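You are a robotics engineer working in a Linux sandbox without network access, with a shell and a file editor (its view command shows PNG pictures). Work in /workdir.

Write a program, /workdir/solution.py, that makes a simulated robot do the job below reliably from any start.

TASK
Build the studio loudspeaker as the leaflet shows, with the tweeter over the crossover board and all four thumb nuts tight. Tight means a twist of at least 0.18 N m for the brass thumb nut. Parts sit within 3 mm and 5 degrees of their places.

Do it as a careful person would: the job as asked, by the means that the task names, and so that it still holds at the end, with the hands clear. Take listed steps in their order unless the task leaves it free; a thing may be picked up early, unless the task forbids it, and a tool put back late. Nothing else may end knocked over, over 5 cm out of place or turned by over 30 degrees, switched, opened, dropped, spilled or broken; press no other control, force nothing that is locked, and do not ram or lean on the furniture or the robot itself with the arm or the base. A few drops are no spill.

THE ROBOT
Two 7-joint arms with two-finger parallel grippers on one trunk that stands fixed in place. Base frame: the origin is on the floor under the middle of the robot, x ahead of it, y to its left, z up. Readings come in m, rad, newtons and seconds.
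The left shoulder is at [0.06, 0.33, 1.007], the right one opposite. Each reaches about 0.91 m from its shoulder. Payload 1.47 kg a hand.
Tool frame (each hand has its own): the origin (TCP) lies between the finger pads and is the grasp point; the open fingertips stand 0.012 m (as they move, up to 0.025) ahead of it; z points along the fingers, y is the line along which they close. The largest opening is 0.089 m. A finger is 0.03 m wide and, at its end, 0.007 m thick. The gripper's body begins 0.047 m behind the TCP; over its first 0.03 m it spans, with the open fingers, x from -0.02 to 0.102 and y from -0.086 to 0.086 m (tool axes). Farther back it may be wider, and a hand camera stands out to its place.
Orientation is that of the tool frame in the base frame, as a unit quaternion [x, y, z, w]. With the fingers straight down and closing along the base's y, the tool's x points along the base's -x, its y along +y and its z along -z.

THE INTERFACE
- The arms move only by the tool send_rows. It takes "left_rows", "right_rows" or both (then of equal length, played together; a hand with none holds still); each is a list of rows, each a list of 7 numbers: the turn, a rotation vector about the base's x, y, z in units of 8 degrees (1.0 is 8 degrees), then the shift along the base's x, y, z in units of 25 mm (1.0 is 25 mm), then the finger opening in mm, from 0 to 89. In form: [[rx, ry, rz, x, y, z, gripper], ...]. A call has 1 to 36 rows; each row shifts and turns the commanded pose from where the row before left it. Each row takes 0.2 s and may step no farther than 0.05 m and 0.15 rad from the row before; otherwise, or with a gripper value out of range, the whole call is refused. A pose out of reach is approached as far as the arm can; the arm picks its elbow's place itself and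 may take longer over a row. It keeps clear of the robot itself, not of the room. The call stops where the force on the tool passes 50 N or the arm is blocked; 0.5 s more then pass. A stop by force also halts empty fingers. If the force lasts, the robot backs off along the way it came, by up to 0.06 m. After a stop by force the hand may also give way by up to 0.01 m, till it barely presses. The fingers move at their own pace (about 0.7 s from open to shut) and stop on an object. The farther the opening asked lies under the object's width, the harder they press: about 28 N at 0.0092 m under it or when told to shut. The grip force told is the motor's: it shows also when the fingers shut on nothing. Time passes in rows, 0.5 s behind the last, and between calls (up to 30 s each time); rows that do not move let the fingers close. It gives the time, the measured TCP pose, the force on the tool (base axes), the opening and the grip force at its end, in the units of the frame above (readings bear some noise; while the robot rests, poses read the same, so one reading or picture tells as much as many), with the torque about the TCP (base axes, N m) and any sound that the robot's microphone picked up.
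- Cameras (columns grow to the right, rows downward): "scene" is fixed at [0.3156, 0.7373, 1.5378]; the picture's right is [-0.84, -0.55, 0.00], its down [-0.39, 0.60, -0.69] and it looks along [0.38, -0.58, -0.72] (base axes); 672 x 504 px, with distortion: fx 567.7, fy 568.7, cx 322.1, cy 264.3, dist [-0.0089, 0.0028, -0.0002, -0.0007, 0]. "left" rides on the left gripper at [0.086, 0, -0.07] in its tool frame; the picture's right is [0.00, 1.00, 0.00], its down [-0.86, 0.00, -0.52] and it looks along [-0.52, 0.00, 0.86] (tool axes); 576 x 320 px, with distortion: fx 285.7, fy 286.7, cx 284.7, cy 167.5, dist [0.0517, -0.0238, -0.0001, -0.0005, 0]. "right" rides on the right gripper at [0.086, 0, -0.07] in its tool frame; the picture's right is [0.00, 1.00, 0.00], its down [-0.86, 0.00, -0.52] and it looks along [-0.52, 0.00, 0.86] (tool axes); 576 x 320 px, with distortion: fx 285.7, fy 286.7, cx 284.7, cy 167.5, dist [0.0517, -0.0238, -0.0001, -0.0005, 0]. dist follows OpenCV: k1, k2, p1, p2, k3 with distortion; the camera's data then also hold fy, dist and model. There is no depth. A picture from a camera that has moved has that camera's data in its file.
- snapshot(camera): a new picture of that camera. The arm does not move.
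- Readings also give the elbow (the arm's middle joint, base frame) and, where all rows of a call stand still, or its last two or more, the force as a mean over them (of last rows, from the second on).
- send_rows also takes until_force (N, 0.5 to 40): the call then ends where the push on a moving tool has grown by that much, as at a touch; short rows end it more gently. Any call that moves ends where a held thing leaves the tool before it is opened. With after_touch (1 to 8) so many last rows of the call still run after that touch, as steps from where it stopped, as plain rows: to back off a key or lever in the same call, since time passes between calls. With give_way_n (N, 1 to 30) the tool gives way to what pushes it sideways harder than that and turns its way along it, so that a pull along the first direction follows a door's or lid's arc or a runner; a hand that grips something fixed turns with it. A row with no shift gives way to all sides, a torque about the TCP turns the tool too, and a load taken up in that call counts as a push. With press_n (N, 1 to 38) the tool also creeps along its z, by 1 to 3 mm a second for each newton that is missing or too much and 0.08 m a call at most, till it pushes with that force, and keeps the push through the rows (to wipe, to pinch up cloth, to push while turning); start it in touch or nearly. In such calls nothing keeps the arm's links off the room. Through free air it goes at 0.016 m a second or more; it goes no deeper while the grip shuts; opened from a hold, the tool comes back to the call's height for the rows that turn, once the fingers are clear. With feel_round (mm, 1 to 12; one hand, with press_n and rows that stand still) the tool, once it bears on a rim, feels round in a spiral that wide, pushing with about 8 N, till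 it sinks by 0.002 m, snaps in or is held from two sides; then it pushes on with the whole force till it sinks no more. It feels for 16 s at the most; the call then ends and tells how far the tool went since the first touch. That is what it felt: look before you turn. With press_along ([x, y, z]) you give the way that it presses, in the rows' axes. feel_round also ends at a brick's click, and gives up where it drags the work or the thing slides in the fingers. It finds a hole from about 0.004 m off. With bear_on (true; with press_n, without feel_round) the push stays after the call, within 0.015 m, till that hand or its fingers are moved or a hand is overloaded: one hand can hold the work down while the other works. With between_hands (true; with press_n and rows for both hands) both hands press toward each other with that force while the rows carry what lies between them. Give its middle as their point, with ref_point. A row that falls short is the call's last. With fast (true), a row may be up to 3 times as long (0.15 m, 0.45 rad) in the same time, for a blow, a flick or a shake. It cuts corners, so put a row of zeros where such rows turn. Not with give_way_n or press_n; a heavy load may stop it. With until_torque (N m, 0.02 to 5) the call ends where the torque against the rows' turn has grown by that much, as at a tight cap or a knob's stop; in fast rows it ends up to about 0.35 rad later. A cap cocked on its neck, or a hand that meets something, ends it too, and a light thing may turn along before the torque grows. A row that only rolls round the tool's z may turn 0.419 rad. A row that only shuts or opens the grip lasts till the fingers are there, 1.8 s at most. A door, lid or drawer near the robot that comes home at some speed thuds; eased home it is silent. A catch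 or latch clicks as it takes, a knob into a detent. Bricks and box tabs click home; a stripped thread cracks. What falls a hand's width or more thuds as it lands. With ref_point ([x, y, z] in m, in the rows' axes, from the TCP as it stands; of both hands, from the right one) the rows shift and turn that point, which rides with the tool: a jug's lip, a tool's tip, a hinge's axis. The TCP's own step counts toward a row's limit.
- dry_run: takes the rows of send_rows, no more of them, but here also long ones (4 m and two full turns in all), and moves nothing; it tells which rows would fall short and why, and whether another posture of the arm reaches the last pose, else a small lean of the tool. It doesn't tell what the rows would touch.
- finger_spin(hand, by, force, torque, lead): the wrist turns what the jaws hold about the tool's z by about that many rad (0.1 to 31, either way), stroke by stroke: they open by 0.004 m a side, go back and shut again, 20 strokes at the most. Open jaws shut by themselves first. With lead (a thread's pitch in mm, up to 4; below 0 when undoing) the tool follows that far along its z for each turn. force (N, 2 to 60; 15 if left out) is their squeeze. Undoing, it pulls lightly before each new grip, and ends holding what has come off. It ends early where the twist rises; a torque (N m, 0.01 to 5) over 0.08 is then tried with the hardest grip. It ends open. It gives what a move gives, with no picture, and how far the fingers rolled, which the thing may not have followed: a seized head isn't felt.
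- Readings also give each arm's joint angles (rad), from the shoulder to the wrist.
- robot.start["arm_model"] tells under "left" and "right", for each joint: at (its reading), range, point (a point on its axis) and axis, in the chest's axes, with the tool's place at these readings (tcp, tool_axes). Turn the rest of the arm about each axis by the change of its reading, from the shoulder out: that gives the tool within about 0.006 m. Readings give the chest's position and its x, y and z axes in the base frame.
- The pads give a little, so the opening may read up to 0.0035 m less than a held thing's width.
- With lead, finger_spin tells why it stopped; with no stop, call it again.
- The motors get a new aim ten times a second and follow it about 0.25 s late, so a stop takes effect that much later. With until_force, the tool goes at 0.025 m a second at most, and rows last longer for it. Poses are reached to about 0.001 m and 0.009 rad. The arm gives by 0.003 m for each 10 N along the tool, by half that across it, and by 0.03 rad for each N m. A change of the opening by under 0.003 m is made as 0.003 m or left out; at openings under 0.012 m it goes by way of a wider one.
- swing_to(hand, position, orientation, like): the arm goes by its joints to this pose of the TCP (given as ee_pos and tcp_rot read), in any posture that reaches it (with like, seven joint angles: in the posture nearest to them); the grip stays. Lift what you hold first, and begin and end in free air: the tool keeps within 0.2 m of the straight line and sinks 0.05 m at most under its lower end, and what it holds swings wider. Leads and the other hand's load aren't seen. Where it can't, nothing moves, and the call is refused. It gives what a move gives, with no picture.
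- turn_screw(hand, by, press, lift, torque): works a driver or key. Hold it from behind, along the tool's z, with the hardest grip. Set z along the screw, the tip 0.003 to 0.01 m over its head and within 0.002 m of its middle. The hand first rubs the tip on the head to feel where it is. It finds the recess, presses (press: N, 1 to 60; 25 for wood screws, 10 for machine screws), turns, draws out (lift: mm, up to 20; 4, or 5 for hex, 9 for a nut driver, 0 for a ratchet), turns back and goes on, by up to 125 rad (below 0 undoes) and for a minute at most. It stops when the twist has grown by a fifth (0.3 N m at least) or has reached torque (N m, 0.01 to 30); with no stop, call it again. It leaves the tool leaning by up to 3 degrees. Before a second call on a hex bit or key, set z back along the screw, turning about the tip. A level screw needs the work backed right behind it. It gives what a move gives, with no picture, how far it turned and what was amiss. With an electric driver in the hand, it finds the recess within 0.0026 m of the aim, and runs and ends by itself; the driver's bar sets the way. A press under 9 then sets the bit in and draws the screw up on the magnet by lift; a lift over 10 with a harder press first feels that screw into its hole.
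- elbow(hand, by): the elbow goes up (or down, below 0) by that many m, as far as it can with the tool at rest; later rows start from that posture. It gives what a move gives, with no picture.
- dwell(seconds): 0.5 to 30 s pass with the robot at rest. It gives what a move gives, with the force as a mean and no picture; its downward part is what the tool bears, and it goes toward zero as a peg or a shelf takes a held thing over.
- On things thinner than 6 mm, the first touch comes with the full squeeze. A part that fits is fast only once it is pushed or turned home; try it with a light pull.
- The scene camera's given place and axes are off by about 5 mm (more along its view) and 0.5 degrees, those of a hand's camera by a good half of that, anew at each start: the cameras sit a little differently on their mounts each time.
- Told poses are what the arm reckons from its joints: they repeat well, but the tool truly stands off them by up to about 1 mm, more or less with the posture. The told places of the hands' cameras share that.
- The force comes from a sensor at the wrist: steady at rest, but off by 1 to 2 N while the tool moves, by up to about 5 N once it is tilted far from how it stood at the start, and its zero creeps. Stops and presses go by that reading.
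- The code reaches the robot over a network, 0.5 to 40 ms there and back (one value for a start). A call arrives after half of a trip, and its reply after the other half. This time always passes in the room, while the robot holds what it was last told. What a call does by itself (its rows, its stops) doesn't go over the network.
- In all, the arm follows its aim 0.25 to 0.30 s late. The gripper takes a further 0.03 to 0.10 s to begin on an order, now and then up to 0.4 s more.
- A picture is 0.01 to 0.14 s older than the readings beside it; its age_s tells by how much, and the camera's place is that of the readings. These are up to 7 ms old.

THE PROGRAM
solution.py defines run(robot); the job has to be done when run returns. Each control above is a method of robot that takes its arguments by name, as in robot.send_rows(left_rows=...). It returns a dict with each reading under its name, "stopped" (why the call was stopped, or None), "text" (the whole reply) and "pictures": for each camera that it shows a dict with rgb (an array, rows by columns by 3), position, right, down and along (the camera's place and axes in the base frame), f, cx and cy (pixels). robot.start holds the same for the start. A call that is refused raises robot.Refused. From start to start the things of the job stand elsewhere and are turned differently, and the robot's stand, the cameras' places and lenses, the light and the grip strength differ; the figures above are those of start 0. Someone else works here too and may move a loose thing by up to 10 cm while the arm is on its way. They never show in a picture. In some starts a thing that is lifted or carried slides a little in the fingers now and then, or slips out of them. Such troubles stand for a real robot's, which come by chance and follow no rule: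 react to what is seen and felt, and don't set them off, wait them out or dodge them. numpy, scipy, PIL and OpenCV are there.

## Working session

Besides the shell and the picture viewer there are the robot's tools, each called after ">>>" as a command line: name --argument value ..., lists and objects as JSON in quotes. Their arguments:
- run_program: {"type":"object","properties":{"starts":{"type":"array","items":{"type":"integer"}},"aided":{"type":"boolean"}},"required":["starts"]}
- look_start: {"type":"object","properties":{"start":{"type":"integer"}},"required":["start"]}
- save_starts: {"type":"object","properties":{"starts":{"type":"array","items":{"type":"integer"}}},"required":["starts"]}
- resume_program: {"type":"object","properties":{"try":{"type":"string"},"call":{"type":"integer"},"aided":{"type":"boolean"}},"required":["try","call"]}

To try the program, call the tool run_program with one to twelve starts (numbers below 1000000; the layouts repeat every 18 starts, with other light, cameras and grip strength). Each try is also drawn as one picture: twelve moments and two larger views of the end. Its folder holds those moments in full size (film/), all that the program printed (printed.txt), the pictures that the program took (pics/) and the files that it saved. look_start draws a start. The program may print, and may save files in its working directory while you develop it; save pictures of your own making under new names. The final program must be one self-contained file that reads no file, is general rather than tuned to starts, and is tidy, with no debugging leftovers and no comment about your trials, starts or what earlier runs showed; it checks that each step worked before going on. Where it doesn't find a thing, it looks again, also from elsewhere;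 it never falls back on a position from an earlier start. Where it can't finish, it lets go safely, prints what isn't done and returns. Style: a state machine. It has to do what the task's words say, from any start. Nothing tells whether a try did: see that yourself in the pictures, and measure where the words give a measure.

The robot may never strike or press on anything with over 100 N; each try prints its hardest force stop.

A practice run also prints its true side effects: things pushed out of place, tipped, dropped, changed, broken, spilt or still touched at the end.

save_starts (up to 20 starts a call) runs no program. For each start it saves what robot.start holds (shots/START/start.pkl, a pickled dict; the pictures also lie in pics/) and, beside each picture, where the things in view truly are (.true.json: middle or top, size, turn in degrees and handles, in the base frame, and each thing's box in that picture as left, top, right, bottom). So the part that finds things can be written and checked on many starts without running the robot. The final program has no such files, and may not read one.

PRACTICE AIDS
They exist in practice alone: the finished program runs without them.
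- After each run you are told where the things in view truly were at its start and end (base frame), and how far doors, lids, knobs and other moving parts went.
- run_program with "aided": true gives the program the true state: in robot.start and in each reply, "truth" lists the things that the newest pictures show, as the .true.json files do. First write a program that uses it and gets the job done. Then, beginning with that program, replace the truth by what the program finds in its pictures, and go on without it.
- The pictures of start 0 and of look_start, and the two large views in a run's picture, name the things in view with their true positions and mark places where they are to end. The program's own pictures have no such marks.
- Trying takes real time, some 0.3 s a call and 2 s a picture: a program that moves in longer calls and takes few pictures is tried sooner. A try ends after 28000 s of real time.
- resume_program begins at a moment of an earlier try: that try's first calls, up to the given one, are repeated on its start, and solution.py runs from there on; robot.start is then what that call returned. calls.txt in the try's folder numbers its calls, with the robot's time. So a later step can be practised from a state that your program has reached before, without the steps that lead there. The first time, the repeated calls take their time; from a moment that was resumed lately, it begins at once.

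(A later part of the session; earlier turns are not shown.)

```bash
cd /workdir; ls; wc -l src/*.py
```

```text
build.py
dev
my
pics
runs
shots
solution.py
src
start0
  101 src/10_geometry.py
  271 src/12_parts.py
  176 src/20_hand.py
  243 src/30_vision.py
  113 src/40_bench.py
  230 src/50_plan.py
  434 src/60_job.py
 1568 total
```

```bash
cd /workdir; cat src/00*.py src/10_geometry.py src/12_parts.py
```

```text
from dataclasses import dataclass, replace
from enum import Enum, auto
from functools import lru_cache

import cv2
import numpy as np
from scipy.spatial.transform import Rotation

MM = 0.001
DEG = np.pi / 180
UP = np.array([0.0, 0.0, 1.0])


class Trouble(Exception):
    """A step did not work out; the state machine decides what follows."""


# ------------------------------------------------------------------ geometry

def turn(vector):
    return Rotation.from_rotvec(vector).as_matrix()


def turn_vector(matrix):
    return Rotation.from_matrix(matrix).as_rotvec()


def wrap(angle, period=2 * np.pi):
    return (angle + period / 2) % period - period / 2


def bearing(vector):
    return np.arctan2(vector[1], vector[0])


def level(angle):
    return np.array([np.cos(angle), np.sin(angle), 0.0])


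def norm(vector):
    return np.linalg.norm(vector, axis=-1)


@dataclass(frozen=True, eq=False)
class Pose:
    p: np.ndarray
    R: np.ndarray

    @staticmethod
    def flat(x, y, z, yaw=0.0):
        return Pose(np.array([x, y, z], float), turn(yaw * UP))

    def __matmul__(self, other):
        R = self.R @ other.R
        return Pose(self.p + self.R @ other.p, 1.5 * R - 0.5 * R @ R.T @ R)    # rounding errors must not pile up

    def inverse(self):
        return Pose(-self.R.T @ self.p, self.R.T)

    def apply(self, points):
        return np.asarray(points) @ self.R.T + self.p

    def local(self, points):
        return (np.asarray(points) - self.p) @ self.R

    def shifted(self, shift):
        return Pose(self.p + shift, self.R)

    def raised(self, height):
        return self.shifted(height * UP)

    def at_height(self, z):
        return self.raised(z - self.p[2])

    def nudged(self, change):
        """Shifted and turned about its own origin, both in the parent's axes."""
        return Pose(self.p + change[:3], turn(change[3:]) @ self.R)

    @property
    def yaw(self):
        return bearing(self.R[:, 0])

    @property
    def tilt(self):
        return np.arccos(np.clip(self.R[2, 2], -1, 1))


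UPRIGHT = Pose.flat(0, 0, 0)
FINGERS_DOWN = np.diag([1.0, -1.0, -1.0])


def attitude(heading, lean=0.0, toward=0.0):
    """Tool axes with the camera on the side `heading` and the fingers leaning `toward`."""
    return turn(lean * level(toward - np.pi / 2)) @ turn(heading * UP) @ FINGERS_DOWN


def split_attitude(R):
    """The heading and the lean (as a turn vector) that make up these tool axes."""
    axis = np.cross(-UP, R[:, 2])
    lean = axis / max(norm(axis), 1e-9) * np.arctan2(norm(axis), -R[2, 2])
    return bearing((turn(-lean) @ R)[:, 0]), lean


# ------------------------------------------------------------ shapes of things

@dataclass(frozen=True)
class Solid:
    """An upright box (half sizes hx, hy) or cylinder (radius r), in metres."""
    x: float
    y: float
    z0: float
    z1: float
    hx: float = 0.0
    hy: float = 0.0
    r: float = 0.0

    def side_distance(self, points):
        out = np.abs(points[..., :2] - (self.x, self.y)) - (self.hx, self.hy)
        return norm(np.maximum(out, 0)) + np.minimum(out.max(-1), 0) - self.r

    def distance(self, points):
        """Signed distance to the solid with all that lies under it."""
        side, over = self.side_distance(points), points[..., 2] - self.z1
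        return np.hypot(np.maximum(side, 0), np.maximum(over, 0)) + np.minimum(np.maximum(side, over), 0)

    def crossing(self, eye, points, grow):
        """Where each sight line enters and leaves the solid: 0 is the eye and 1 the point."""
        start, way = eye - (self.x, self.y, (self.z0 + self.z1) / 2), points - eye + 1e-12
        half = np.array([self.hx + self.r, self.hy + self.r, (self.z1 - self.z0) / 2]) + grow
        bounds = np.stack([(-half - start) / way, (half - start) / way])
        enter, leave = bounds.min(0).max(-1), bounds.max(0).min(-1)
        if self.r:
            square = (way[..., :2] ** 2).sum(-1)
            middle = -(way[..., :2] @ start[:2]) / square
            spread = np.sqrt(np.maximum(middle ** 2 - (start[:2] @ start[:2] - half[0] ** 2) / square, 0))
            enter, leave = np.maximum(enter, middle - spread), np.minimum(leave, middle + spread)
        return enter, leave

    def rims(self):
        if self.r:
            return np.vstack([circle_edge(self.x, self.y, z, self.r) for z in (self.z0, self.z1)])
        return np.vstack([box_edge(self.x, self.y, z, self.hx, self.hy) for z in (self.z0, self.z1)])

    def flanks(self, eye):
        """The upright lines that can bound the solid in a picture taken from `eye`."""
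        if self.r:
            sight = eye[:2] - (self.x, self.y)
            aside = np.arccos(min(self.r / norm(sight), 1.0))
            feet = [self.r * level(bearing(sight) + s * aside)[:2] for s in (-1, 1)]
        else:
            feet = [(a * self.hx, b * self.hy) for a in (-1, 1) for b in (-1, 1)]
        return np.vstack([line_edge((self.x + x, self.y + y, self.z0), (self.x + x, self.y + y, self.z1))
                          for x, y in feet])

    def skin(self, spacing=6 * MM):
        """Points all over the solid's surface."""
        if self.r:
            heights = np.linspace(self.z0, self.z1, 2 + int((self.z1 - self.z0) / spacing))
            return np.vstack([circle_edge(self.x, self.y, z, self.r)[:, :3] for z in heights])
        spans = [(self.x - self.hx, self.x + self.hx), (self.y - self.hy, self.y + self.hy), (self.z0, self.z1)]
        grid = np.stack(np.meshgrid(*[np.linspace(a, b, 2 + int((b - a) / spacing)) for a, b in spans]), -1)
        outer = np.ones(grid.shape[:3], bool)
        outer[1:-1, 1:-1, 1:-1] = False
        return grid[outer]


def line_edge(a, b):
    """Edge samples: rows of point and tangent."""
    a, b = np.array(a), np.array(b)
    count = int(np.clip(norm(b - a) / (2.5 * MM), 1, 64))
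    along = (np.arange(count)[:, None] + 1) / (count + 1)
    return np.hstack([a + along * (b - a), np.tile((b - a) / norm(b - a), (count, 1))])


def circle_edge(x, y, z, r):
    angle = np.linspace(0, 2 * np.pi, int(np.clip(r / (0.4 * MM), 14, 64)), endpoint=False)
    cos, sin = np.cos(angle), np.sin(angle)
    return np.stack([x + r * cos, y + r * sin, z + 0 * cos, -sin, cos, 0 * cos], 1)


def box_edge(x, y, z, hx, hy):
    corners = [(x - hx, y - hy, z), (x + hx, y - hy, z), (x + hx, y + hy, z), (x - hx, y + hy, z)]
    return np.vstack([line_edge(corners[i - 1], corners[i]) for i in range(4)])


# The five helpers below take millimetres.

def drum(r, z0, z1, x=0, y=0):
    return Solid(x * MM, y * MM, z0 * MM, z1 * MM, r=r * MM)


def slab(hx, hy, z0, z1, x=0, y=0):
    return Solid(x * MM, y * MM, z0 * MM, z1 * MM, hx * MM, hy * MM)


def ring(r, z, x=0, y=0):
    return circle_edge(x * MM, y * MM, z * MM, r * MM)


def frame(hx, hy, z, x=0, y=0):
    return box_edge(x * MM, y * MM, z * MM, hx * MM, hy * MM)


def place(x, y, z):
    return Pose.flat(x * MM, y * MM, z * MM)


@dataclass(frozen=True)
class Patch:
    """A region of a thing, at one height, that has a colour or lacks it."""
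    colour: str
    z: float
    inside: tuple
    outside: tuple = ()
    present: bool = True


@dataclass(frozen=True, eq=False)
class Kind:
    """A sort of thing. Its origin is the middle of its foot."""
    name: str
    solids: tuple
    marks: tuple = ()            # sharp edges on its faces
    sunk_marks: tuple = ()       # the same in shallow hollows of its top
    outline: tuple = None        # the solids whose outline is fitted too, if not all of them
    patches: tuple = ()
    symmetry: float = 0.0        # the turn after which it looks the same; 0 for round things
    rests: tuple = (UPRIGHT,)    # the ways in which it can lie on a level surface
    seat: Pose = None            # its place in the cabinet
    entry: float = 0.0           # how far over its place it can first touch
    stand_off: float = 0.0       # how far over its place the hand can take it no deeper
    grip_width: float = 0.0
    grip_at: tuple = (0, 0, 0)   # the middle between the fingertips
    grip_headings: tuple = ()    # the ways that the hand may face on it; none for any
    grip_play: float = 0.016     # how much wider the fingers come in
    squeeze: float = 0.012       # how far under its width the fingers are sent

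    @property
    def height(self):
        return max(s.z1 for s in self.solids)

    @property
    def radius(self):
        return max(np.hypot(abs(s.x) + s.hx, abs(s.y) + s.hy) + s.r for s in self.solids)

    @property
    def middle(self):
        """The point on its axis at the height of the fingers' pads."""
        return UP * (self.grip_at[2] + PAD_DEPTH)


STUDS = [(x, y) for x in (56, -56) for y in (96, -96)]
WOOFER_HOLE, TWEETER_HOLE, PORT_HOLE = (0, 38), (23, -56), (-33, -56)
BRIDGE = np.subtract(TWEETER_HOLE, WOOFER_HOLE)
FINGER_HALF_WIDTH, PAD_DEPTH = 15, 5 * MM


def plate_kind(name, colour, thickness, radii, z, stand_off=0.0):
    """A plate is held by the bridge between its woofer and tweeter holes, which is near its middle."""
    holes = list(zip(radii, (WOOFER_HOLE, TWEETER_HOLE, PORT_HOLE)))
    near, far = (np.sqrt(r ** 2 - FINGER_HALF_WIDTH ** 2) for r in radii[:2])
    width = norm(BRIDGE) - near - far
    x, y = WOOFER_HOLE + BRIDGE / norm(BRIDGE) * (near + width / 2)
    top = thickness * MM
    return Kind(
        name, (slab(70, 110, 0, thickness),), outline=(), symmetry=2 * np.pi,
        marks=(frame(70, 110, thickness), *(ring(r, thickness, *at) for r, at in holes),
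               *(ring(3.6, thickness, *at) for at in STUDS)),
        patches=(Patch(colour, top, (slab(67, 107, 0, 0),), tuple(drum(r + 3, 0, 0, *at) for r, at in holes)),
                 Patch(colour, top, tuple(drum(r - 5, 0, 0, *at) for r, at in holes[:1]), present=False),
                 Patch(colour, top, tuple(drum(r - 8, 0, 0, *at) for r, at in holes[1:]), present=False),
                 Patch(colour, top, (slab(82, 122, 0, 0),), (slab(75, 115, 0, 0),), present=False)),
        seat=place(0, 0, z), entry=(124 - z) * MM, stand_off=stand_off,
        grip_width=width * MM, grip_at=(x * MM, y * MM, -2 * MM), grip_play=0.006,
        grip_headings=(bearing(BRIDGE) + np.pi / 2, bearing(BRIDGE) - np.pi / 2))


def band(colour, z, inner, outer, present=True):
    return Patch(colour, z * MM, (drum(outer, 0, 0),), (drum(inner, 0, 0),) if inner else (), present)


KIT_BOARD = Kind(
    "kit board", marks=(frame(175, 450, 0),), outline=(), symmetry=np.pi,
    solids=(slab(175, 450, -12, 0), drum(11, 0, 14, -92, 110), drum(39, 0, 9, -90, 340),
            *(slab(52, 5, 0, 16, 80, y) for y in (-367, -183, 183, 367))),
    patches=(Patch("board", 0, (slab(170, 445, 0, 0),), (slab(200, 395, 0, 0, x=190),)),
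             Patch("board", 0, (slab(195, 470, 0, 0),), (slab(180, 455, 0, 0),), present=False)))
TABLE = slab(2000, 2000, -40, -12)
STUD_SOLIDS = tuple(drum(3, 86, 123, *at) for at in STUDS)
CABINET = Kind(
    "cabinet", symmetry=np.pi, rests=(UPRIGHT, Pose.flat(0, 0, 0, np.pi)), outline=STUD_SOLIDS,
    solids=(slab(70, 110, 0, 12), *(slab(6, 110, 0, 86, x=x) for x in (-64, 64)),
            *(slab(70, 6, 0, 86, y=y) for y in (-104, 104)), *STUD_SOLIDS,
            *(slab(5, 5, 0, 85, x, y) for x in (-53, 53) for y in (-93, 93))),
    marks=(frame(69.8, 109.8, 86), frame(58.4, 98.2, 86), frame(55.1, 34.6, 20, y=44), frame(51.2, 29.4, 20, y=44)),
    patches=(Patch("wood", 0.086, (slab(68, 108, 0, 0),), (slab(50, 90, 0, 0),)),
             Patch("wood", 0.086, (slab(82, 122, 0, 0),), (slab(72, 112, 0, 0),), present=False)),
    grip_width=0.012, grip_at=(-0.064, 0, 0.058), grip_headings=(np.pi / 2, -np.pi / 2), grip_play=0.02)
BLOCK = Kind(
    "damping block", (slab(50, 28, 1.2, 28.8), slab(48.8, 26.8, 0, 30)), symmetry=np.pi,
    seat=place(0, 44, 12), entry=0.008,
    patches=(Patch("white", 0.030, (slab(47, 25, 0, 0),)),
             Patch("white", 0.030, (slab(62, 40, 0, 0),), (slab(53, 31, 0, 0),), present=False)),
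    grip_width=0.056, grip_at=(0, 0, 0.018), grip_headings=(0, np.pi))
CAPACITORS = tuple(slab(19.2, 4.5, 3, 11, y=y) for y in (-24.5, 24.5))
CROSSOVER = Kind(
    "crossover board", (slab(43, 32, 0, 3), drum(16.9, 3, 34), *CAPACITORS), symmetry=np.pi,
    seat=place(0, -52, 12), entry=0.012,
    marks=(ring(3.6, 3, x=34), ring(3.6, 3, x=-34), ring(16.9, 34)),
    patches=(Patch("circuit", 0.003, tuple(slab(8, 28, 0, 0, x=x) for x in (-32, 32))),
             Patch("brass", 0.010, CAPACITORS), band("dark", 34, 0, 13)),
    grip_width=0.034, grip_at=(0, 0, 0.019))
BAFFLE = plate_kind("baffle board", "wood", 12, (44.3, 21.7, 16.7), 86)
FACE_PLATE = plate_kind("face plate", "white", 8, (46.8, 24, 18), 101, stand_off=0.0135)
WOOFER = Kind(
    "woofer", (drum(30, 0, 14), drum(43.5, 31, 40.5), drum(51.9, 40.5, 43), drum(10, 30, 55), drum(4, 55, 64)),
    sunk_marks=(ring(35.9, 42.5),), seat=place(*WOOFER_HOLE, 58), entry=0.040,
    patches=(band("brass", 40, 22, 33), band("dark", 43, 39, 50)),
    grip_width=0.0215, grip_at=(0, 0, 0.044))
TWEETER = Kind(
    "tweeter", (drum(20.1, 0, 20.5), drum(27.8, 20.5, 23), drum(22.7, 23, 35)),
    seat=place(*TWEETER_HOLE, 78), entry=0.020,
    patches=(band("dark", 32, 13, 24), band("dark", 29, 0, 6, False), band("dark", 25, 35, 41, False)),
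    grip_width=0.046, grip_at=(0, 0, 0.026))
PORT = Kind(
    "bass port tube", (drum(15.9, 0, 43), drum(21, 43, 44.5), drum(16.6, 44.5, 57)),
    marks=(ring(16.4, 57),), sunk_marks=(ring(13, 55),), seat=place(*PORT_HOLE, 56), entry=0.042,
    patches=(band("slate", 56, 13.5, 17), band("black", 56, 0, 11), band("black", 46, 26, 32, False)),
    grip_width=0.034, grip_at=(0, 0, 0.0485))
ON_ITS_SIDE = Pose(np.array([-12, 0, 12.7]) * MM, turn((0, np.pi / 2, 0)))
UPSIDE_DOWN = Pose(18 * MM * UP, turn((0, np.pi, 0)))
NUT = Kind(
    "thumb nut", (drum(7.5, 0, 6.3), drum(12.5, 6.3, 18)), marks=(ring(3.25, 18), ring(3.25, 0)),
    rests=(UPRIGHT, UPSIDE_DOWN, *(Pose.flat(0, 0, 0, yaw * DEG) @ ON_ITS_SIDE for yaw in range(0, 360, 30))),
    patches=(band("brass", 15, 4, 10), band("brass", 15, 19, 23, False)),
    entry=0.015, stand_off=0.0057, grip_width=0.025, grip_at=(0, 0, 0.007))
NUT_SEATS = [place(*at, 109) for at in STUDS]
PLATES = (BAFFLE, FACE_PLATE)
LEAFLET_ORDER = (BLOCK, CROSSOVER, BAFFLE, WOOFER, TWEETER, PORT, FACE_PLATE, NUT, NUT, NUT, NUT)


@dataclass(eq=False)
class Thing:
    kind: Kind
    pose: Pose = None            # None while it is not known where it lies
    seat: Pose = None            # where it sits in the cabinet, once it does

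    @property
    def middle(self):
        return self.pose.apply(self.kind.middle)

    def covers(self, point):
        pose, solids = self.body()
        return any(solid.side_distance(pose.local(point)) < 0 for solid in solids)

    def body(self):
        """A pose with upright solids that hold the thing."""
        if self.pose.tilt < 20 * DEG:
            return self.pose, self.kind.solids
        size = max(self.kind.radius, self.kind.height / 2) / MM
        return Pose.flat(*self.pose.apply(UP * self.kind.height / 2)), (drum(1.2 * size, -size, size),)


def hand_solids(opening):
    """The gripper with its camera as boxes in the tool frame, the fingers first."""
    half, tip = opening / 2 / MM, tip_ahead(opening) / MM
    steps = [(10, 7, 5, 0), (15, 7, 17, 5), (15, 12, 40, 17), (12, 18, 47, 40), (12, 26, 53, 47),
             (12, 32, 64, 53), (10, 41, 85, 64)]
    fingers = [slab(hx, thick / 2, tip - back, tip - front, y=side * (half + thick / 2))
               for hx, thick, back, front in steps for side in (-1, 1)]
    return (*fingers, slab(20, 46, -77, -47), slab(38, 56, -150, -77),
            slab(16, 18, -90, -52, x=86), slab(25, 25, -145, -95, x=-45))cat: 'src/00*.py': No such file or directory
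```

```bash
cd /workdir; cat src/20_hand.py src/30_vision.py
```

```text
# ----------------------------------------------------------------- the hands

ROW_TURN, ROW_SHIFT, ROWS_PER_CALL = 8 * DEG, 0.025, 36
WIDE_OPEN = 0.089
CAMERA_MOUNT = np.array([0.086, 0.0, -0.07])
CAMERA_TILT = 31.2 * DEG
WRIST_BACK, WRIST_ASIDE, WRIST_REACH, WRIST_FOLD = 0.247, 0.076, 0.638, 0.30
WRIST_ROLL = 140 * DEG
ELBOW_UP = [0.0, -0.2, 0.0, 2.0, 0.0, 1.33, 0.0]


def tip_ahead(opening):
    """How far the fingertips stand ahead of the TCP: they swing on 55 mm links."""
    return np.sqrt(0.055 ** 2 - (opening / 2 - 0.009) ** 2) - 0.030


@lru_cache
def hand_skin(opening):
    return np.vstack([solid.skin(8 * MM if solid.z1 > -0.07 else 14 * MM) for solid in hand_solids(opening)])


class Hand:
    """One arm: tracks its commanded pose and turns pose targets into rows."""

    def __init__(self, robot, side):
        self.robot, self.side = robot, side
        self.sign = 1 if side == "left" else -1
        self.shoulder = np.add(robot.start["arm_model"][side]["point"][0], robot.start["chest position"])
        self.home = Pose(np.array([0.38, self.shoulder[1] + 0.08 * self.sign, 1.04]), FINGERS_DOWN)
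        self.readings = {}
        self.mount_error = np.zeros(6)
        self.balance = (0.0, 0.0, np.log(85))
        self.note(robot.start)
        self.aim, self.opening_aim = self.pose, self.opening

    def note(self, reply):
        prefix = self.side + "_"
        self.readings.update({k[len(prefix):]: v for k, v in reply.items() if k.startswith(prefix)})
        return reply

    @property
    def pose(self):
        return Pose(np.array(self.readings["ee_pos"]), Rotation.from_quat(self.readings["tcp_rot"]).as_matrix())

    @property
    def opening(self):
        return self.readings["opening"]

    @property
    def force(self):
        return np.array(self.readings["ft_force"])

    def roll(self, pose):
        """The wrist's turn at this pose, from the middle of its range."""
        return wrap(split_attitude(pose.R)[0] - bearing(pose.p - self.shoulder))

    def wrist(self, pose):
        """Where the wrist's joints meet at this pose."""
        flange = pose.p - WRIST_BACK * pose.R[:, 2]
        outward = flange - self.shoulder
        outward -= (outward @ pose.R[:, 2]) * pose.R[:, 2]
        return flange - WRIST_ASIDE * outward / norm(outward)

    def spare_reach(self, pose):
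        """How much farther the arm could stretch at this pose; below zero it can't take it."""
        stretch = norm(self.wrist(pose) - self.shoulder)
        return min(WRIST_REACH - stretch, stretch - WRIST_FOLD, 0.1 * (WRIST_ROLL - abs(self.roll(pose))))

    def hull(self, pose, opening):
        """The gripper, the wrist and the forearm as balls: their middles and radii."""
        skin, wrist = pose.apply(hand_skin(round(opening, 3))), self.wrist(pose)
        inward = (self.shoulder - wrist) / norm(self.shoulder - wrist)
        arm = [pose.p - back * pose.R[:, 2] for back in (0.17, 0.21, 0.25)] + [wrist + d * inward for d in (0, 0.06, 0.12)]
        return np.vstack([skin, arm]), np.r_[np.zeros(len(skin)), [0.045] * 3, [0.06] * 3]

    def nearest(self, pose):
        """The pose, drawn toward the shoulder as far as it takes to reach it."""
        while norm(self.wrist(pose) - self.shoulder) > WRIST_REACH:
            pose = pose.shifted(-3 * MM * level(bearing(pose.p - self.shoulder)))
        return pose

    def downward(self, target):
        """The way to a target below: across first, then straight down."""
        return [target.at_height(max(self.aim.p[2], target.p[2])), target]

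    def path(self, start, end, speed, spin):
        """Poses for one row each: eased, and turning the way that the wrist allows."""
        ends = [(bearing(pose.p - self.shoulder) + self.roll(pose), split_attitude(pose.R)[1]) for pose in (start, end)]
        (heading, lean), (to_heading, to_lean) = ends
        angle = np.hypot(to_heading - heading, norm(to_lean - lean))
        count = int(np.ceil(max(norm(end.p - start.p) / speed, angle / spin, 0.01)))
        steps = np.array([0.5] + [1.0] * (count - 1) + [0.5]) if count > 1 else np.ones(1)
        return [Pose(start.p + s * (end.p - start.p),
                     turn(lean + s * (to_lean - lean)) @ attitude(heading + s * (to_heading - heading)))
                for s in np.cumsum(steps) / steps.sum()]

    def play(self, poses, **options):
        """Sends one row for each pose. Returns why it was stopped, if it was."""
        for first in range(0, len(poses), ROWS_PER_CALL):
            rows = []
            for pose in poses[first:first + ROWS_PER_CALL]:
                rows.append([*(turn_vector(pose.R @ self.aim.R.T) / ROW_TURN).tolist(),
                             *((pose.p - self.aim.p) / ROW_SHIFT).tolist(),
                             float(np.clip(self.opening_aim / MM, 0, 89))])
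                self.aim = pose
            reply = self.note(self.robot.send_rows(**{self.side + "_rows": rows}, **options))
            if reply["stopped"] or "press_n" in options or "give_way_n" in options:
                self.aim = self.pose
                return reply["stopped"]
        return None

    def move(self, *targets, speed=0.04, spin=0.12, **options):
        poses, start = [], self.aim
        for target in targets:
            poses += self.path(start, target, speed, spin)
            start = target
        return self.play(poses, **options)

    def go(self, *targets, **options):
        """A move through free air, which has to arrive."""
        for way in (targets, targets[-1:]):
            stopped = self.move(*way, **options)
            miss, twist = self.pose.p - self.aim.p, turn_vector(self.pose.R @ self.aim.R.T)
            if not stopped and norm(miss) < 4 * MM and norm(twist) < 2 * DEG:
                self.aim = self.aim.nudged(0.25 * np.r_[miss, twist])
                return
            trace("  missed", stopped, miss / MM, twist / DEG)  #D
            self.aim = self.pose
            if stopped or norm(miss) > 0.02:
                break
        raise Trouble(f"the {self.side} arm did not get where it was sent ({stopped or 'it fell short'})")

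    def settle(self, target, within=0.4 * MM, **options):
        """Goes to the target and corrects until the reading agrees with it."""
        self.go(target, **options)
        for attempt in range(6):
            miss = np.r_[target.p - self.pose.p, turn_vector(target.R @ self.pose.R.T)]
            if norm(miss[:2]) < within * (1 + attempt / 6) and norm(miss[3:]) < 0.4 * DEG:
                return
            self.play([self.aim.nudged(0.7 * miss).raised(2 * MM), self.aim.nudged(0.7 * miss)])

    def lower(self, depth, force):
        """Creeps straight down until it touches something. Returns how much of the way is left."""
        start, z = self.aim, self.pose.p[2]
        count = int(np.ceil(depth / (1.3 * MM)))
        self.play([start.raised(-depth * (i + 1) / count) for i in range(count)], until_force=force)
        return depth - (z - self.pose.p[2])

    def set_opening(self, opening):
        self.opening_aim = opening
        self.play([self.aim])

    def spin(self, angle, **options):
        """Turns what is between the fingers clockwise, stroke by stroke; they end open."""
        reply = self.note(self.robot.finger_spin(hand=self.side, by=float(angle), **options))
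        self.aim, self.opening_aim = self.pose, self.opening
        return reply

    def unwind(self):
        """Rolls the wrist back to the middle of its range."""
        start, roll = self.aim, self.readings["joint angles"][-1]
        count = int(abs(roll) / 0.3) + 1
        self.play([Pose(start.p, start.R @ turn(-roll * (i + 1) / count * UP)) for i in range(count)])

    def swing_home(self):
        """Takes the elbow-up posture, with the wrist in the middle of its range."""
        quaternion = Rotation.from_matrix(self.home.R).as_quat()
        self.note(self.robot.swing_to(hand=self.side, position=self.home.p.tolist(),
                                      orientation=quaternion.tolist(), like=ELBOW_UP))
        self.aim = self.pose

    def picture(self):
        reply = self.note(self.robot.snapshot(camera=self.side))
        return Picture(reply["pictures"][self.side], self)


# -------------------------------------------------------------------- vision

BOARD_GREEN = np.log([0.70, 0.86])   # red and blue against green on the kit board
GAMMA = 2.2                          # edges are placed in linear light, where blur does not shift them
EDGE_STRENGTH = 0.035                # the weakest step in log colour, for each pixel, that counts as an edge


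def soft(value, edge, width):
    return np.clip(0.5 + (value - edge) / (2 * width), 0, 1)


class Picture:
    """A picture of a hand's camera, with the hand's pose at that moment."""

    def __init__(self, data, hand):
        self.data, self.hand = data, hand
        self.tool, self.opening = hand.pose, hand.opening
        axes = np.column_stack([data["right"], data["down"], data["along"]])
        self.told = Pose(np.array(data["position"], float), Rotation.from_matrix(axes).as_matrix())
        rgb = np.asarray(data["rgb"], np.float32)
        self.size = np.array(rgb.shape[1::-1])
        self.tones = cv2.GaussianBlur((rgb + 0.35 * np.median(rgb) + 5) ** GAMMA, (0, 0), 0.6)
        self.smooth = np.log(cv2.GaussianBlur(rgb, (0, 0), 0.9) + 1.5)
        self.colours = None
        self.load = []           # the body of what the hand holds, where it hides other things
        self.unhidden = np.ones(rgb.shape[:2], np.float32)
        for solid in hand_solids(self.opening)[:12]:
            outline = cv2.convexHull(self.project(self.tool.apply(solid.rims()[:, :3])).astype(np.int32))
            cv2.fillConvexPoly(self.unhidden, outline, 0)
        self.unhidden = cv2.erode(self.unhidden, np.ones((9, 9)))

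    @property
    def camera(self):
        error = self.hand.mount_error
        return self.told @ Pose(error[:3], turn(error[3:]))

    def project(self, points):
        data, local = self.data, self.camera.local(points)
        depth = np.maximum(local[..., 2], 1e-3)
        x, y = np.clip(local[..., 0] / depth, -1.6, 1.6), np.clip(local[..., 1] / depth, -1.2, 1.2)
        k1, k2, p1, p2, k3 = data["dist"]
        r2 = x * x + y * y
        radial = 1 + r2 * (k1 + r2 * (k2 + r2 * k3))
        return np.stack([data["f"] * (x * radial + 2 * p1 * x * y + p2 * (r2 + 2 * x * x)) + data["cx"],
                         data["fy"] * (y * radial + p1 * (r2 + 2 * y * y) + 2 * p2 * x * y) + data["cy"]], -1)

    def shows(self, points, screens=(), border=4):
        """Which points lie in the picture, hidden neither by the fingers nor by the bodies in `screens`."""
        pixels = self.project(points)
        seen = ((pixels > border) & (pixels < self.size - 1 - border)).all(-1)
        seen[seen] = (self.clear_of(points[seen], [*screens, *self.load])
                      & self.clear_of(points[seen], [(self.tool, hand_solids(self.opening)[:12])], 1.2 * MM))
        return seen

    def clear_of(self, points, bodies, grow=-0.3 * MM):
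        clear = np.ones(len(points), bool)
        for pose, solids in bodies:
            eye, local = pose.local(self.camera.p), pose.local(points)
            for solid in solids:
                enter, leave = solid.crossing(eye, local, grow)
                clear &= (enter >= leave) | (enter > 1) | (leave < 0)
        return clear

    def colour(self, name):
        """How much each pixel belongs to a colour class, judged against the green of the kit board."""
        if self.colours is None:
            light = self.smooth.mean(-1)
            red, blue = self.smooth[..., 0] - self.smooth[..., 1], self.smooth[..., 2] - self.smooth[..., 1]
            green = (red < -0.12) & (red > -0.7) & (blue < 0.06) & (red + blue < -0.22)
            if green.mean() > 0.03:
                self.hand.balance = (np.median(red[green]) - BOARD_GREEN[0], np.median(blue[green]) - BOARD_GREEN[1],
                                     np.percentile(light[green], 65))
            red, blue, light = (a - b for a, b in zip((red, blue, light), self.hand.balance))
            warm, brass = soft(red, 0.04, 0.08), soft(-blue, 0.75, 0.12)
            steel = soft(blue, 0.0, 0.06) * soft(red, -0.4, 0.08) * soft(-red, -0.08, 0.06)
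            self.colours = {
                "board": soft(-red, 0.24, 0.06) * soft(red, -0.65, 0.1) * soft(-blue, 0.03, 0.06),
                "circuit": soft(-red, 0.68, 0.12),
                "brass": brass * soft(red, -0.1, 0.1) * soft(-red, -0.45, 0.1),
                "wood": warm * soft(-blue, 0.18, 0.08) * (1 - brass),
                "white": soft(-np.hypot(red + 0.09, blue + 0.02), -0.14, 0.05) * soft(light, 0.33, 0.12),
                "slate": steel * soft(-light, -0.3, 0.12) * soft(light, -1.15, 0.15),
                "dark": steel * soft(-light, 0.45, 0.15),
                "black": soft(-light, 1.0, 0.2)}
        return self.colours[name].astype(np.float32)

    def edges(self, kind, pose, screens):
        """The edge samples of a thing that this picture should show, in the thing's frame."""
        eye = pose.local(self.camera.p)
        samples = [np.zeros((0, 6)), *kind.marks]
        outlined = kind.solids if kind.outline is None else kind.outline
        if outlined:
            outline = np.vstack([edge for solid in outlined for edge in (solid.rims(), solid.flanks(eye))])
            for solid in outlined:
                enter, leave = solid.crossing(eye, outline[:, :3], -0.15 * MM)
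                outline = outline[enter >= leave]
            samples.append(outline)
        samples = np.vstack(samples)
        samples = samples[self.clear_of(pose.apply(samples[:, :3]), [(pose, kind.solids)])]
        if eye[2] > kind.height + 0.6 * norm(eye[:2]):
            sunk = np.vstack([np.zeros((0, 6)), *kind.sunk_marks])
            raised = [solid for solid in kind.solids if solid.side_distance(sunk).min(initial=1) > 0]
            samples = np.vstack([samples, sunk[self.clear_of(pose.apply(sunk[:, :3]), [(pose, raised)])]])
        return samples[self.shows(pose.apply(samples[:, :3]), screens)]

    def find_edges(self, points, tangents, span):
        """Looks across each expected edge for the real one: its pixel, its normal and whether there is one."""
        pixels = self.project(points)
        along = self.project(points + 1e-4 * tangents) - pixels
        along /= norm(along)[:, None] + 1e-12
        across = along[:, ::-1] * (1, -1)
        offsets = np.arange(-span - 1, span + 1.01, 0.5)
        profile = 0
        for aside in (-1, 0, 1):
            at = ((pixels + aside * along)[:, None] + offsets[:, None] * across[:, None]).astype(np.float32)
            profile = profile + cv2.remap(self.tones, at[..., 0], at[..., 1], cv2.INTER_CUBIC,
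                                          borderMode=cv2.BORDER_REPLICATE).clip(1)
        step, offsets = profile[:, 2:] - profile[:, :-2], offsets[1:-1]
        slope = norm(step / profile.mean(1, keepdims=True))
        contrast = norm(step / (GAMMA * profile[:, 1:-1]))[:, 1:-1]
        contrast *= (slope[:, 1:-1] >= slope[:, :-2]) & (slope[:, 1:-1] >= slope[:, 2:])
        rows, best = np.arange(len(pixels)), np.argmax(contrast * np.exp(-(offsets[1:-1] / span) ** 2), 1)
        before, top, after = (slope[rows, best + k] for k in range(3))
        offset = offsets[best + 1] + 0.25 * np.clip((before - after) / np.minimum(before - 2 * top + after, -1e-9), -1, 1)
        found = contrast[rows, best] > np.maximum(EDGE_STRENGTH, 0.2 * contrast.max(1))
        return pixels + offset[:, None] * across, across, found


ON_A_SURFACE = np.array([0.02, 0.02, 1e-5, 1e-5, 1e-5, 0.3])


@dataclass
class Fit:
    pose: Pose
    quality: float       # the share of the expected edges that were found in place
    count: int           # how many edge samples should have been in view


def fit_edges(kind, pose, pictures, freedom=ON_A_SURFACE, axes=np.eye(3), screens=(), spans=(7, 5, 3, 2, 2),
              calibrate=False):
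    """Moves a thing's model onto its edges in the pictures.

    `freedom` tells how far it may be off, along and about `axes`. With `calibrate`, the error
    of the camera's mount is solved for as well.
    """
    hand = pictures[0].hand
    scale = np.r_[freedom, [0.003] * 3, [0.006] * 3] if calibrate else np.asarray(freedom, float)
    pivot = pose @ UPRIGHT.shifted(kind.middle)

    def moved(x):
        change = x * scale
        if calibrate:
            hand.mount_error = change[6:]
        return pivot.nudged(np.r_[axes @ change[:3], axes @ change[3:6]]) @ pivot.inverse() @ pose

    def misses(x):
        now = moved(x)
        return np.concatenate([((picture.project(now.apply(points)) - pixels) * across).sum(1)
                               for picture, points, pixels, across in matches])

    x = np.zeros(len(scale))
    if calibrate:
        x[6:] = hand.mount_error / scale[6:]
    for span in spans:
        now, matches, count = moved(x), [], 0
        for picture in pictures:
            samples = picture.edges(kind, now, screens)
            count += len(samples)
            if len(samples):
                pixels, across, found = picture.find_edges(now.apply(samples[:, :3]), samples[:, 3:] @ now.R.T, span)
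                matches.append((picture, samples[found, :3], pixels[found], across[found]))
        if sum(len(match[1]) for match in matches) < 8:
            return Fit(pose, 0.0, count)
        for _ in range(4):
            miss = misses(x)
            slopes = np.stack([(misses(x + 1e-4 * unit) - miss) / 1e-4 for unit in np.eye(len(x))], 1)
            weighted = slopes.T / (1 + (miss / (0.25 * span)) ** 2)
            x = x - np.linalg.solve(weighted @ slopes + np.eye(len(x)), weighted @ miss + x)
    now = moved(x)
    if not kind.symmetry:
        now = now @ Pose.flat(0, 0, 0, -turn_vector(pose.R.T @ now.R)[2])
    return Fit(now, float((np.abs(misses(x)) < 0.8).sum() / count), count)


class Overhead:
    """Pictures laid onto level planes over a stretch of the bench, to find things by their colours."""

    def __init__(self, pictures, centre, reach, cell, screens=()):
        self.pictures, self.cell, self.screens = pictures, cell, screens
        self.grid = np.stack(np.meshgrid(*[np.arange(c - r, c + r, cell) for c, r in zip(centre, reach)],
                                         indexing="ij"), -1)

    def views(self, colour, z):
        """For each picture: how much each cell has the colour, and how well the picture shows the cell."""
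        points = np.dstack([self.grid, np.full(self.grid.shape[:2], z)])
        for picture in self.pictures:
            at, sight = picture.project(points).astype(np.float32), picture.camera.p - points
            share, free = (cv2.remap(image, at, None, cv2.INTER_LINEAR)
                           for image in (picture.colour(colour), picture.unhidden))
            free[free > 0] *= picture.clear_of(points[free > 0], self.screens)
            yield share, free * (sight[..., 2] / norm(sight)).astype(np.float32) ** 6

    def plane(self, colour, z):
        shares, weights = map(np.array, zip(*self.views(colour, z)))
        return (shares * weights).sum(0) / (weights.sum(0) + 1e-6), (weights.sum(0) > 1e-3).astype(np.float32)

    def disagreement(self, colour, z):
        """How much the pictures differ about this colour if it lies at this height."""
        shares, weights = map(np.array, zip(*self.views(colour, z)))
        mean = (shares * weights).sum(0) / (weights.sum(0) + 1e-6)
        return (weights * (shares - mean) ** 2).sum() / ((weights * shares).sum() + 1e-6)

    def candidates(self, kind, floor, count=3, least=0.45):
        """The likeliest poses of a thing that stands at the height `floor`, best first."""
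        half = int((kind.radius + 0.02) / self.cell) + 2
        steps = np.arange(-half, half + 1) * self.cell
        stencil = np.stack(np.meshgrid(steps, steps, [0.0], indexing="ij"), -1)[:, :, 0]
        yaws = np.arange(0, kind.symmetry, 1.6 * self.cell / kind.radius) if kind.symmetry else [0.0]
        maps = [self.plane(patch.colour, floor + patch.z) for patch in kind.patches]
        best, best_yaw = np.zeros(self.grid.shape[:2]), np.zeros(self.grid.shape[:2])
        for yaw in yaws:
            local, score = stencil @ turn(yaw * UP), 1.0
            for patch, (share, seen) in zip(kind.patches, maps):
                mask = np.any([s.side_distance(local) < 0 for s in patch.inside], 0)
                for solid in patch.outside:
                    mask &= solid.side_distance(local) > 0
                mask = mask.astype(np.float32) / mask.sum()
                agree = cv2.filter2D(share if patch.present else seen - share, -1, mask, borderType=cv2.BORDER_CONSTANT)
                shown = cv2.filter2D(seen, -1, mask, borderType=cv2.BORDER_CONSTANT)
                unseen = 0.3 if patch.present else 0.6
                score = score * np.clip((agree + 0.25 * unseen * (1 - shown)) / (0.25 + 0.75 * shown), 0, 1)
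            best_yaw = np.where(score > best, yaw, best_yaw)
            best = np.maximum(best, score)
        found = []
        for _ in range(count):
            at = np.unravel_index(np.argmax(best), best.shape)
            if best[at] ** (2 / len(maps)) < least:
                break
            found.append((best[at] ** (2 / len(maps)), Pose.flat(*self.grid[at], floor, wrap(best_yaw[at]))))
            best[norm(self.grid - self.grid[at]) < min(1.5 * kind.radius, 0.03)] = 0
        return found
```

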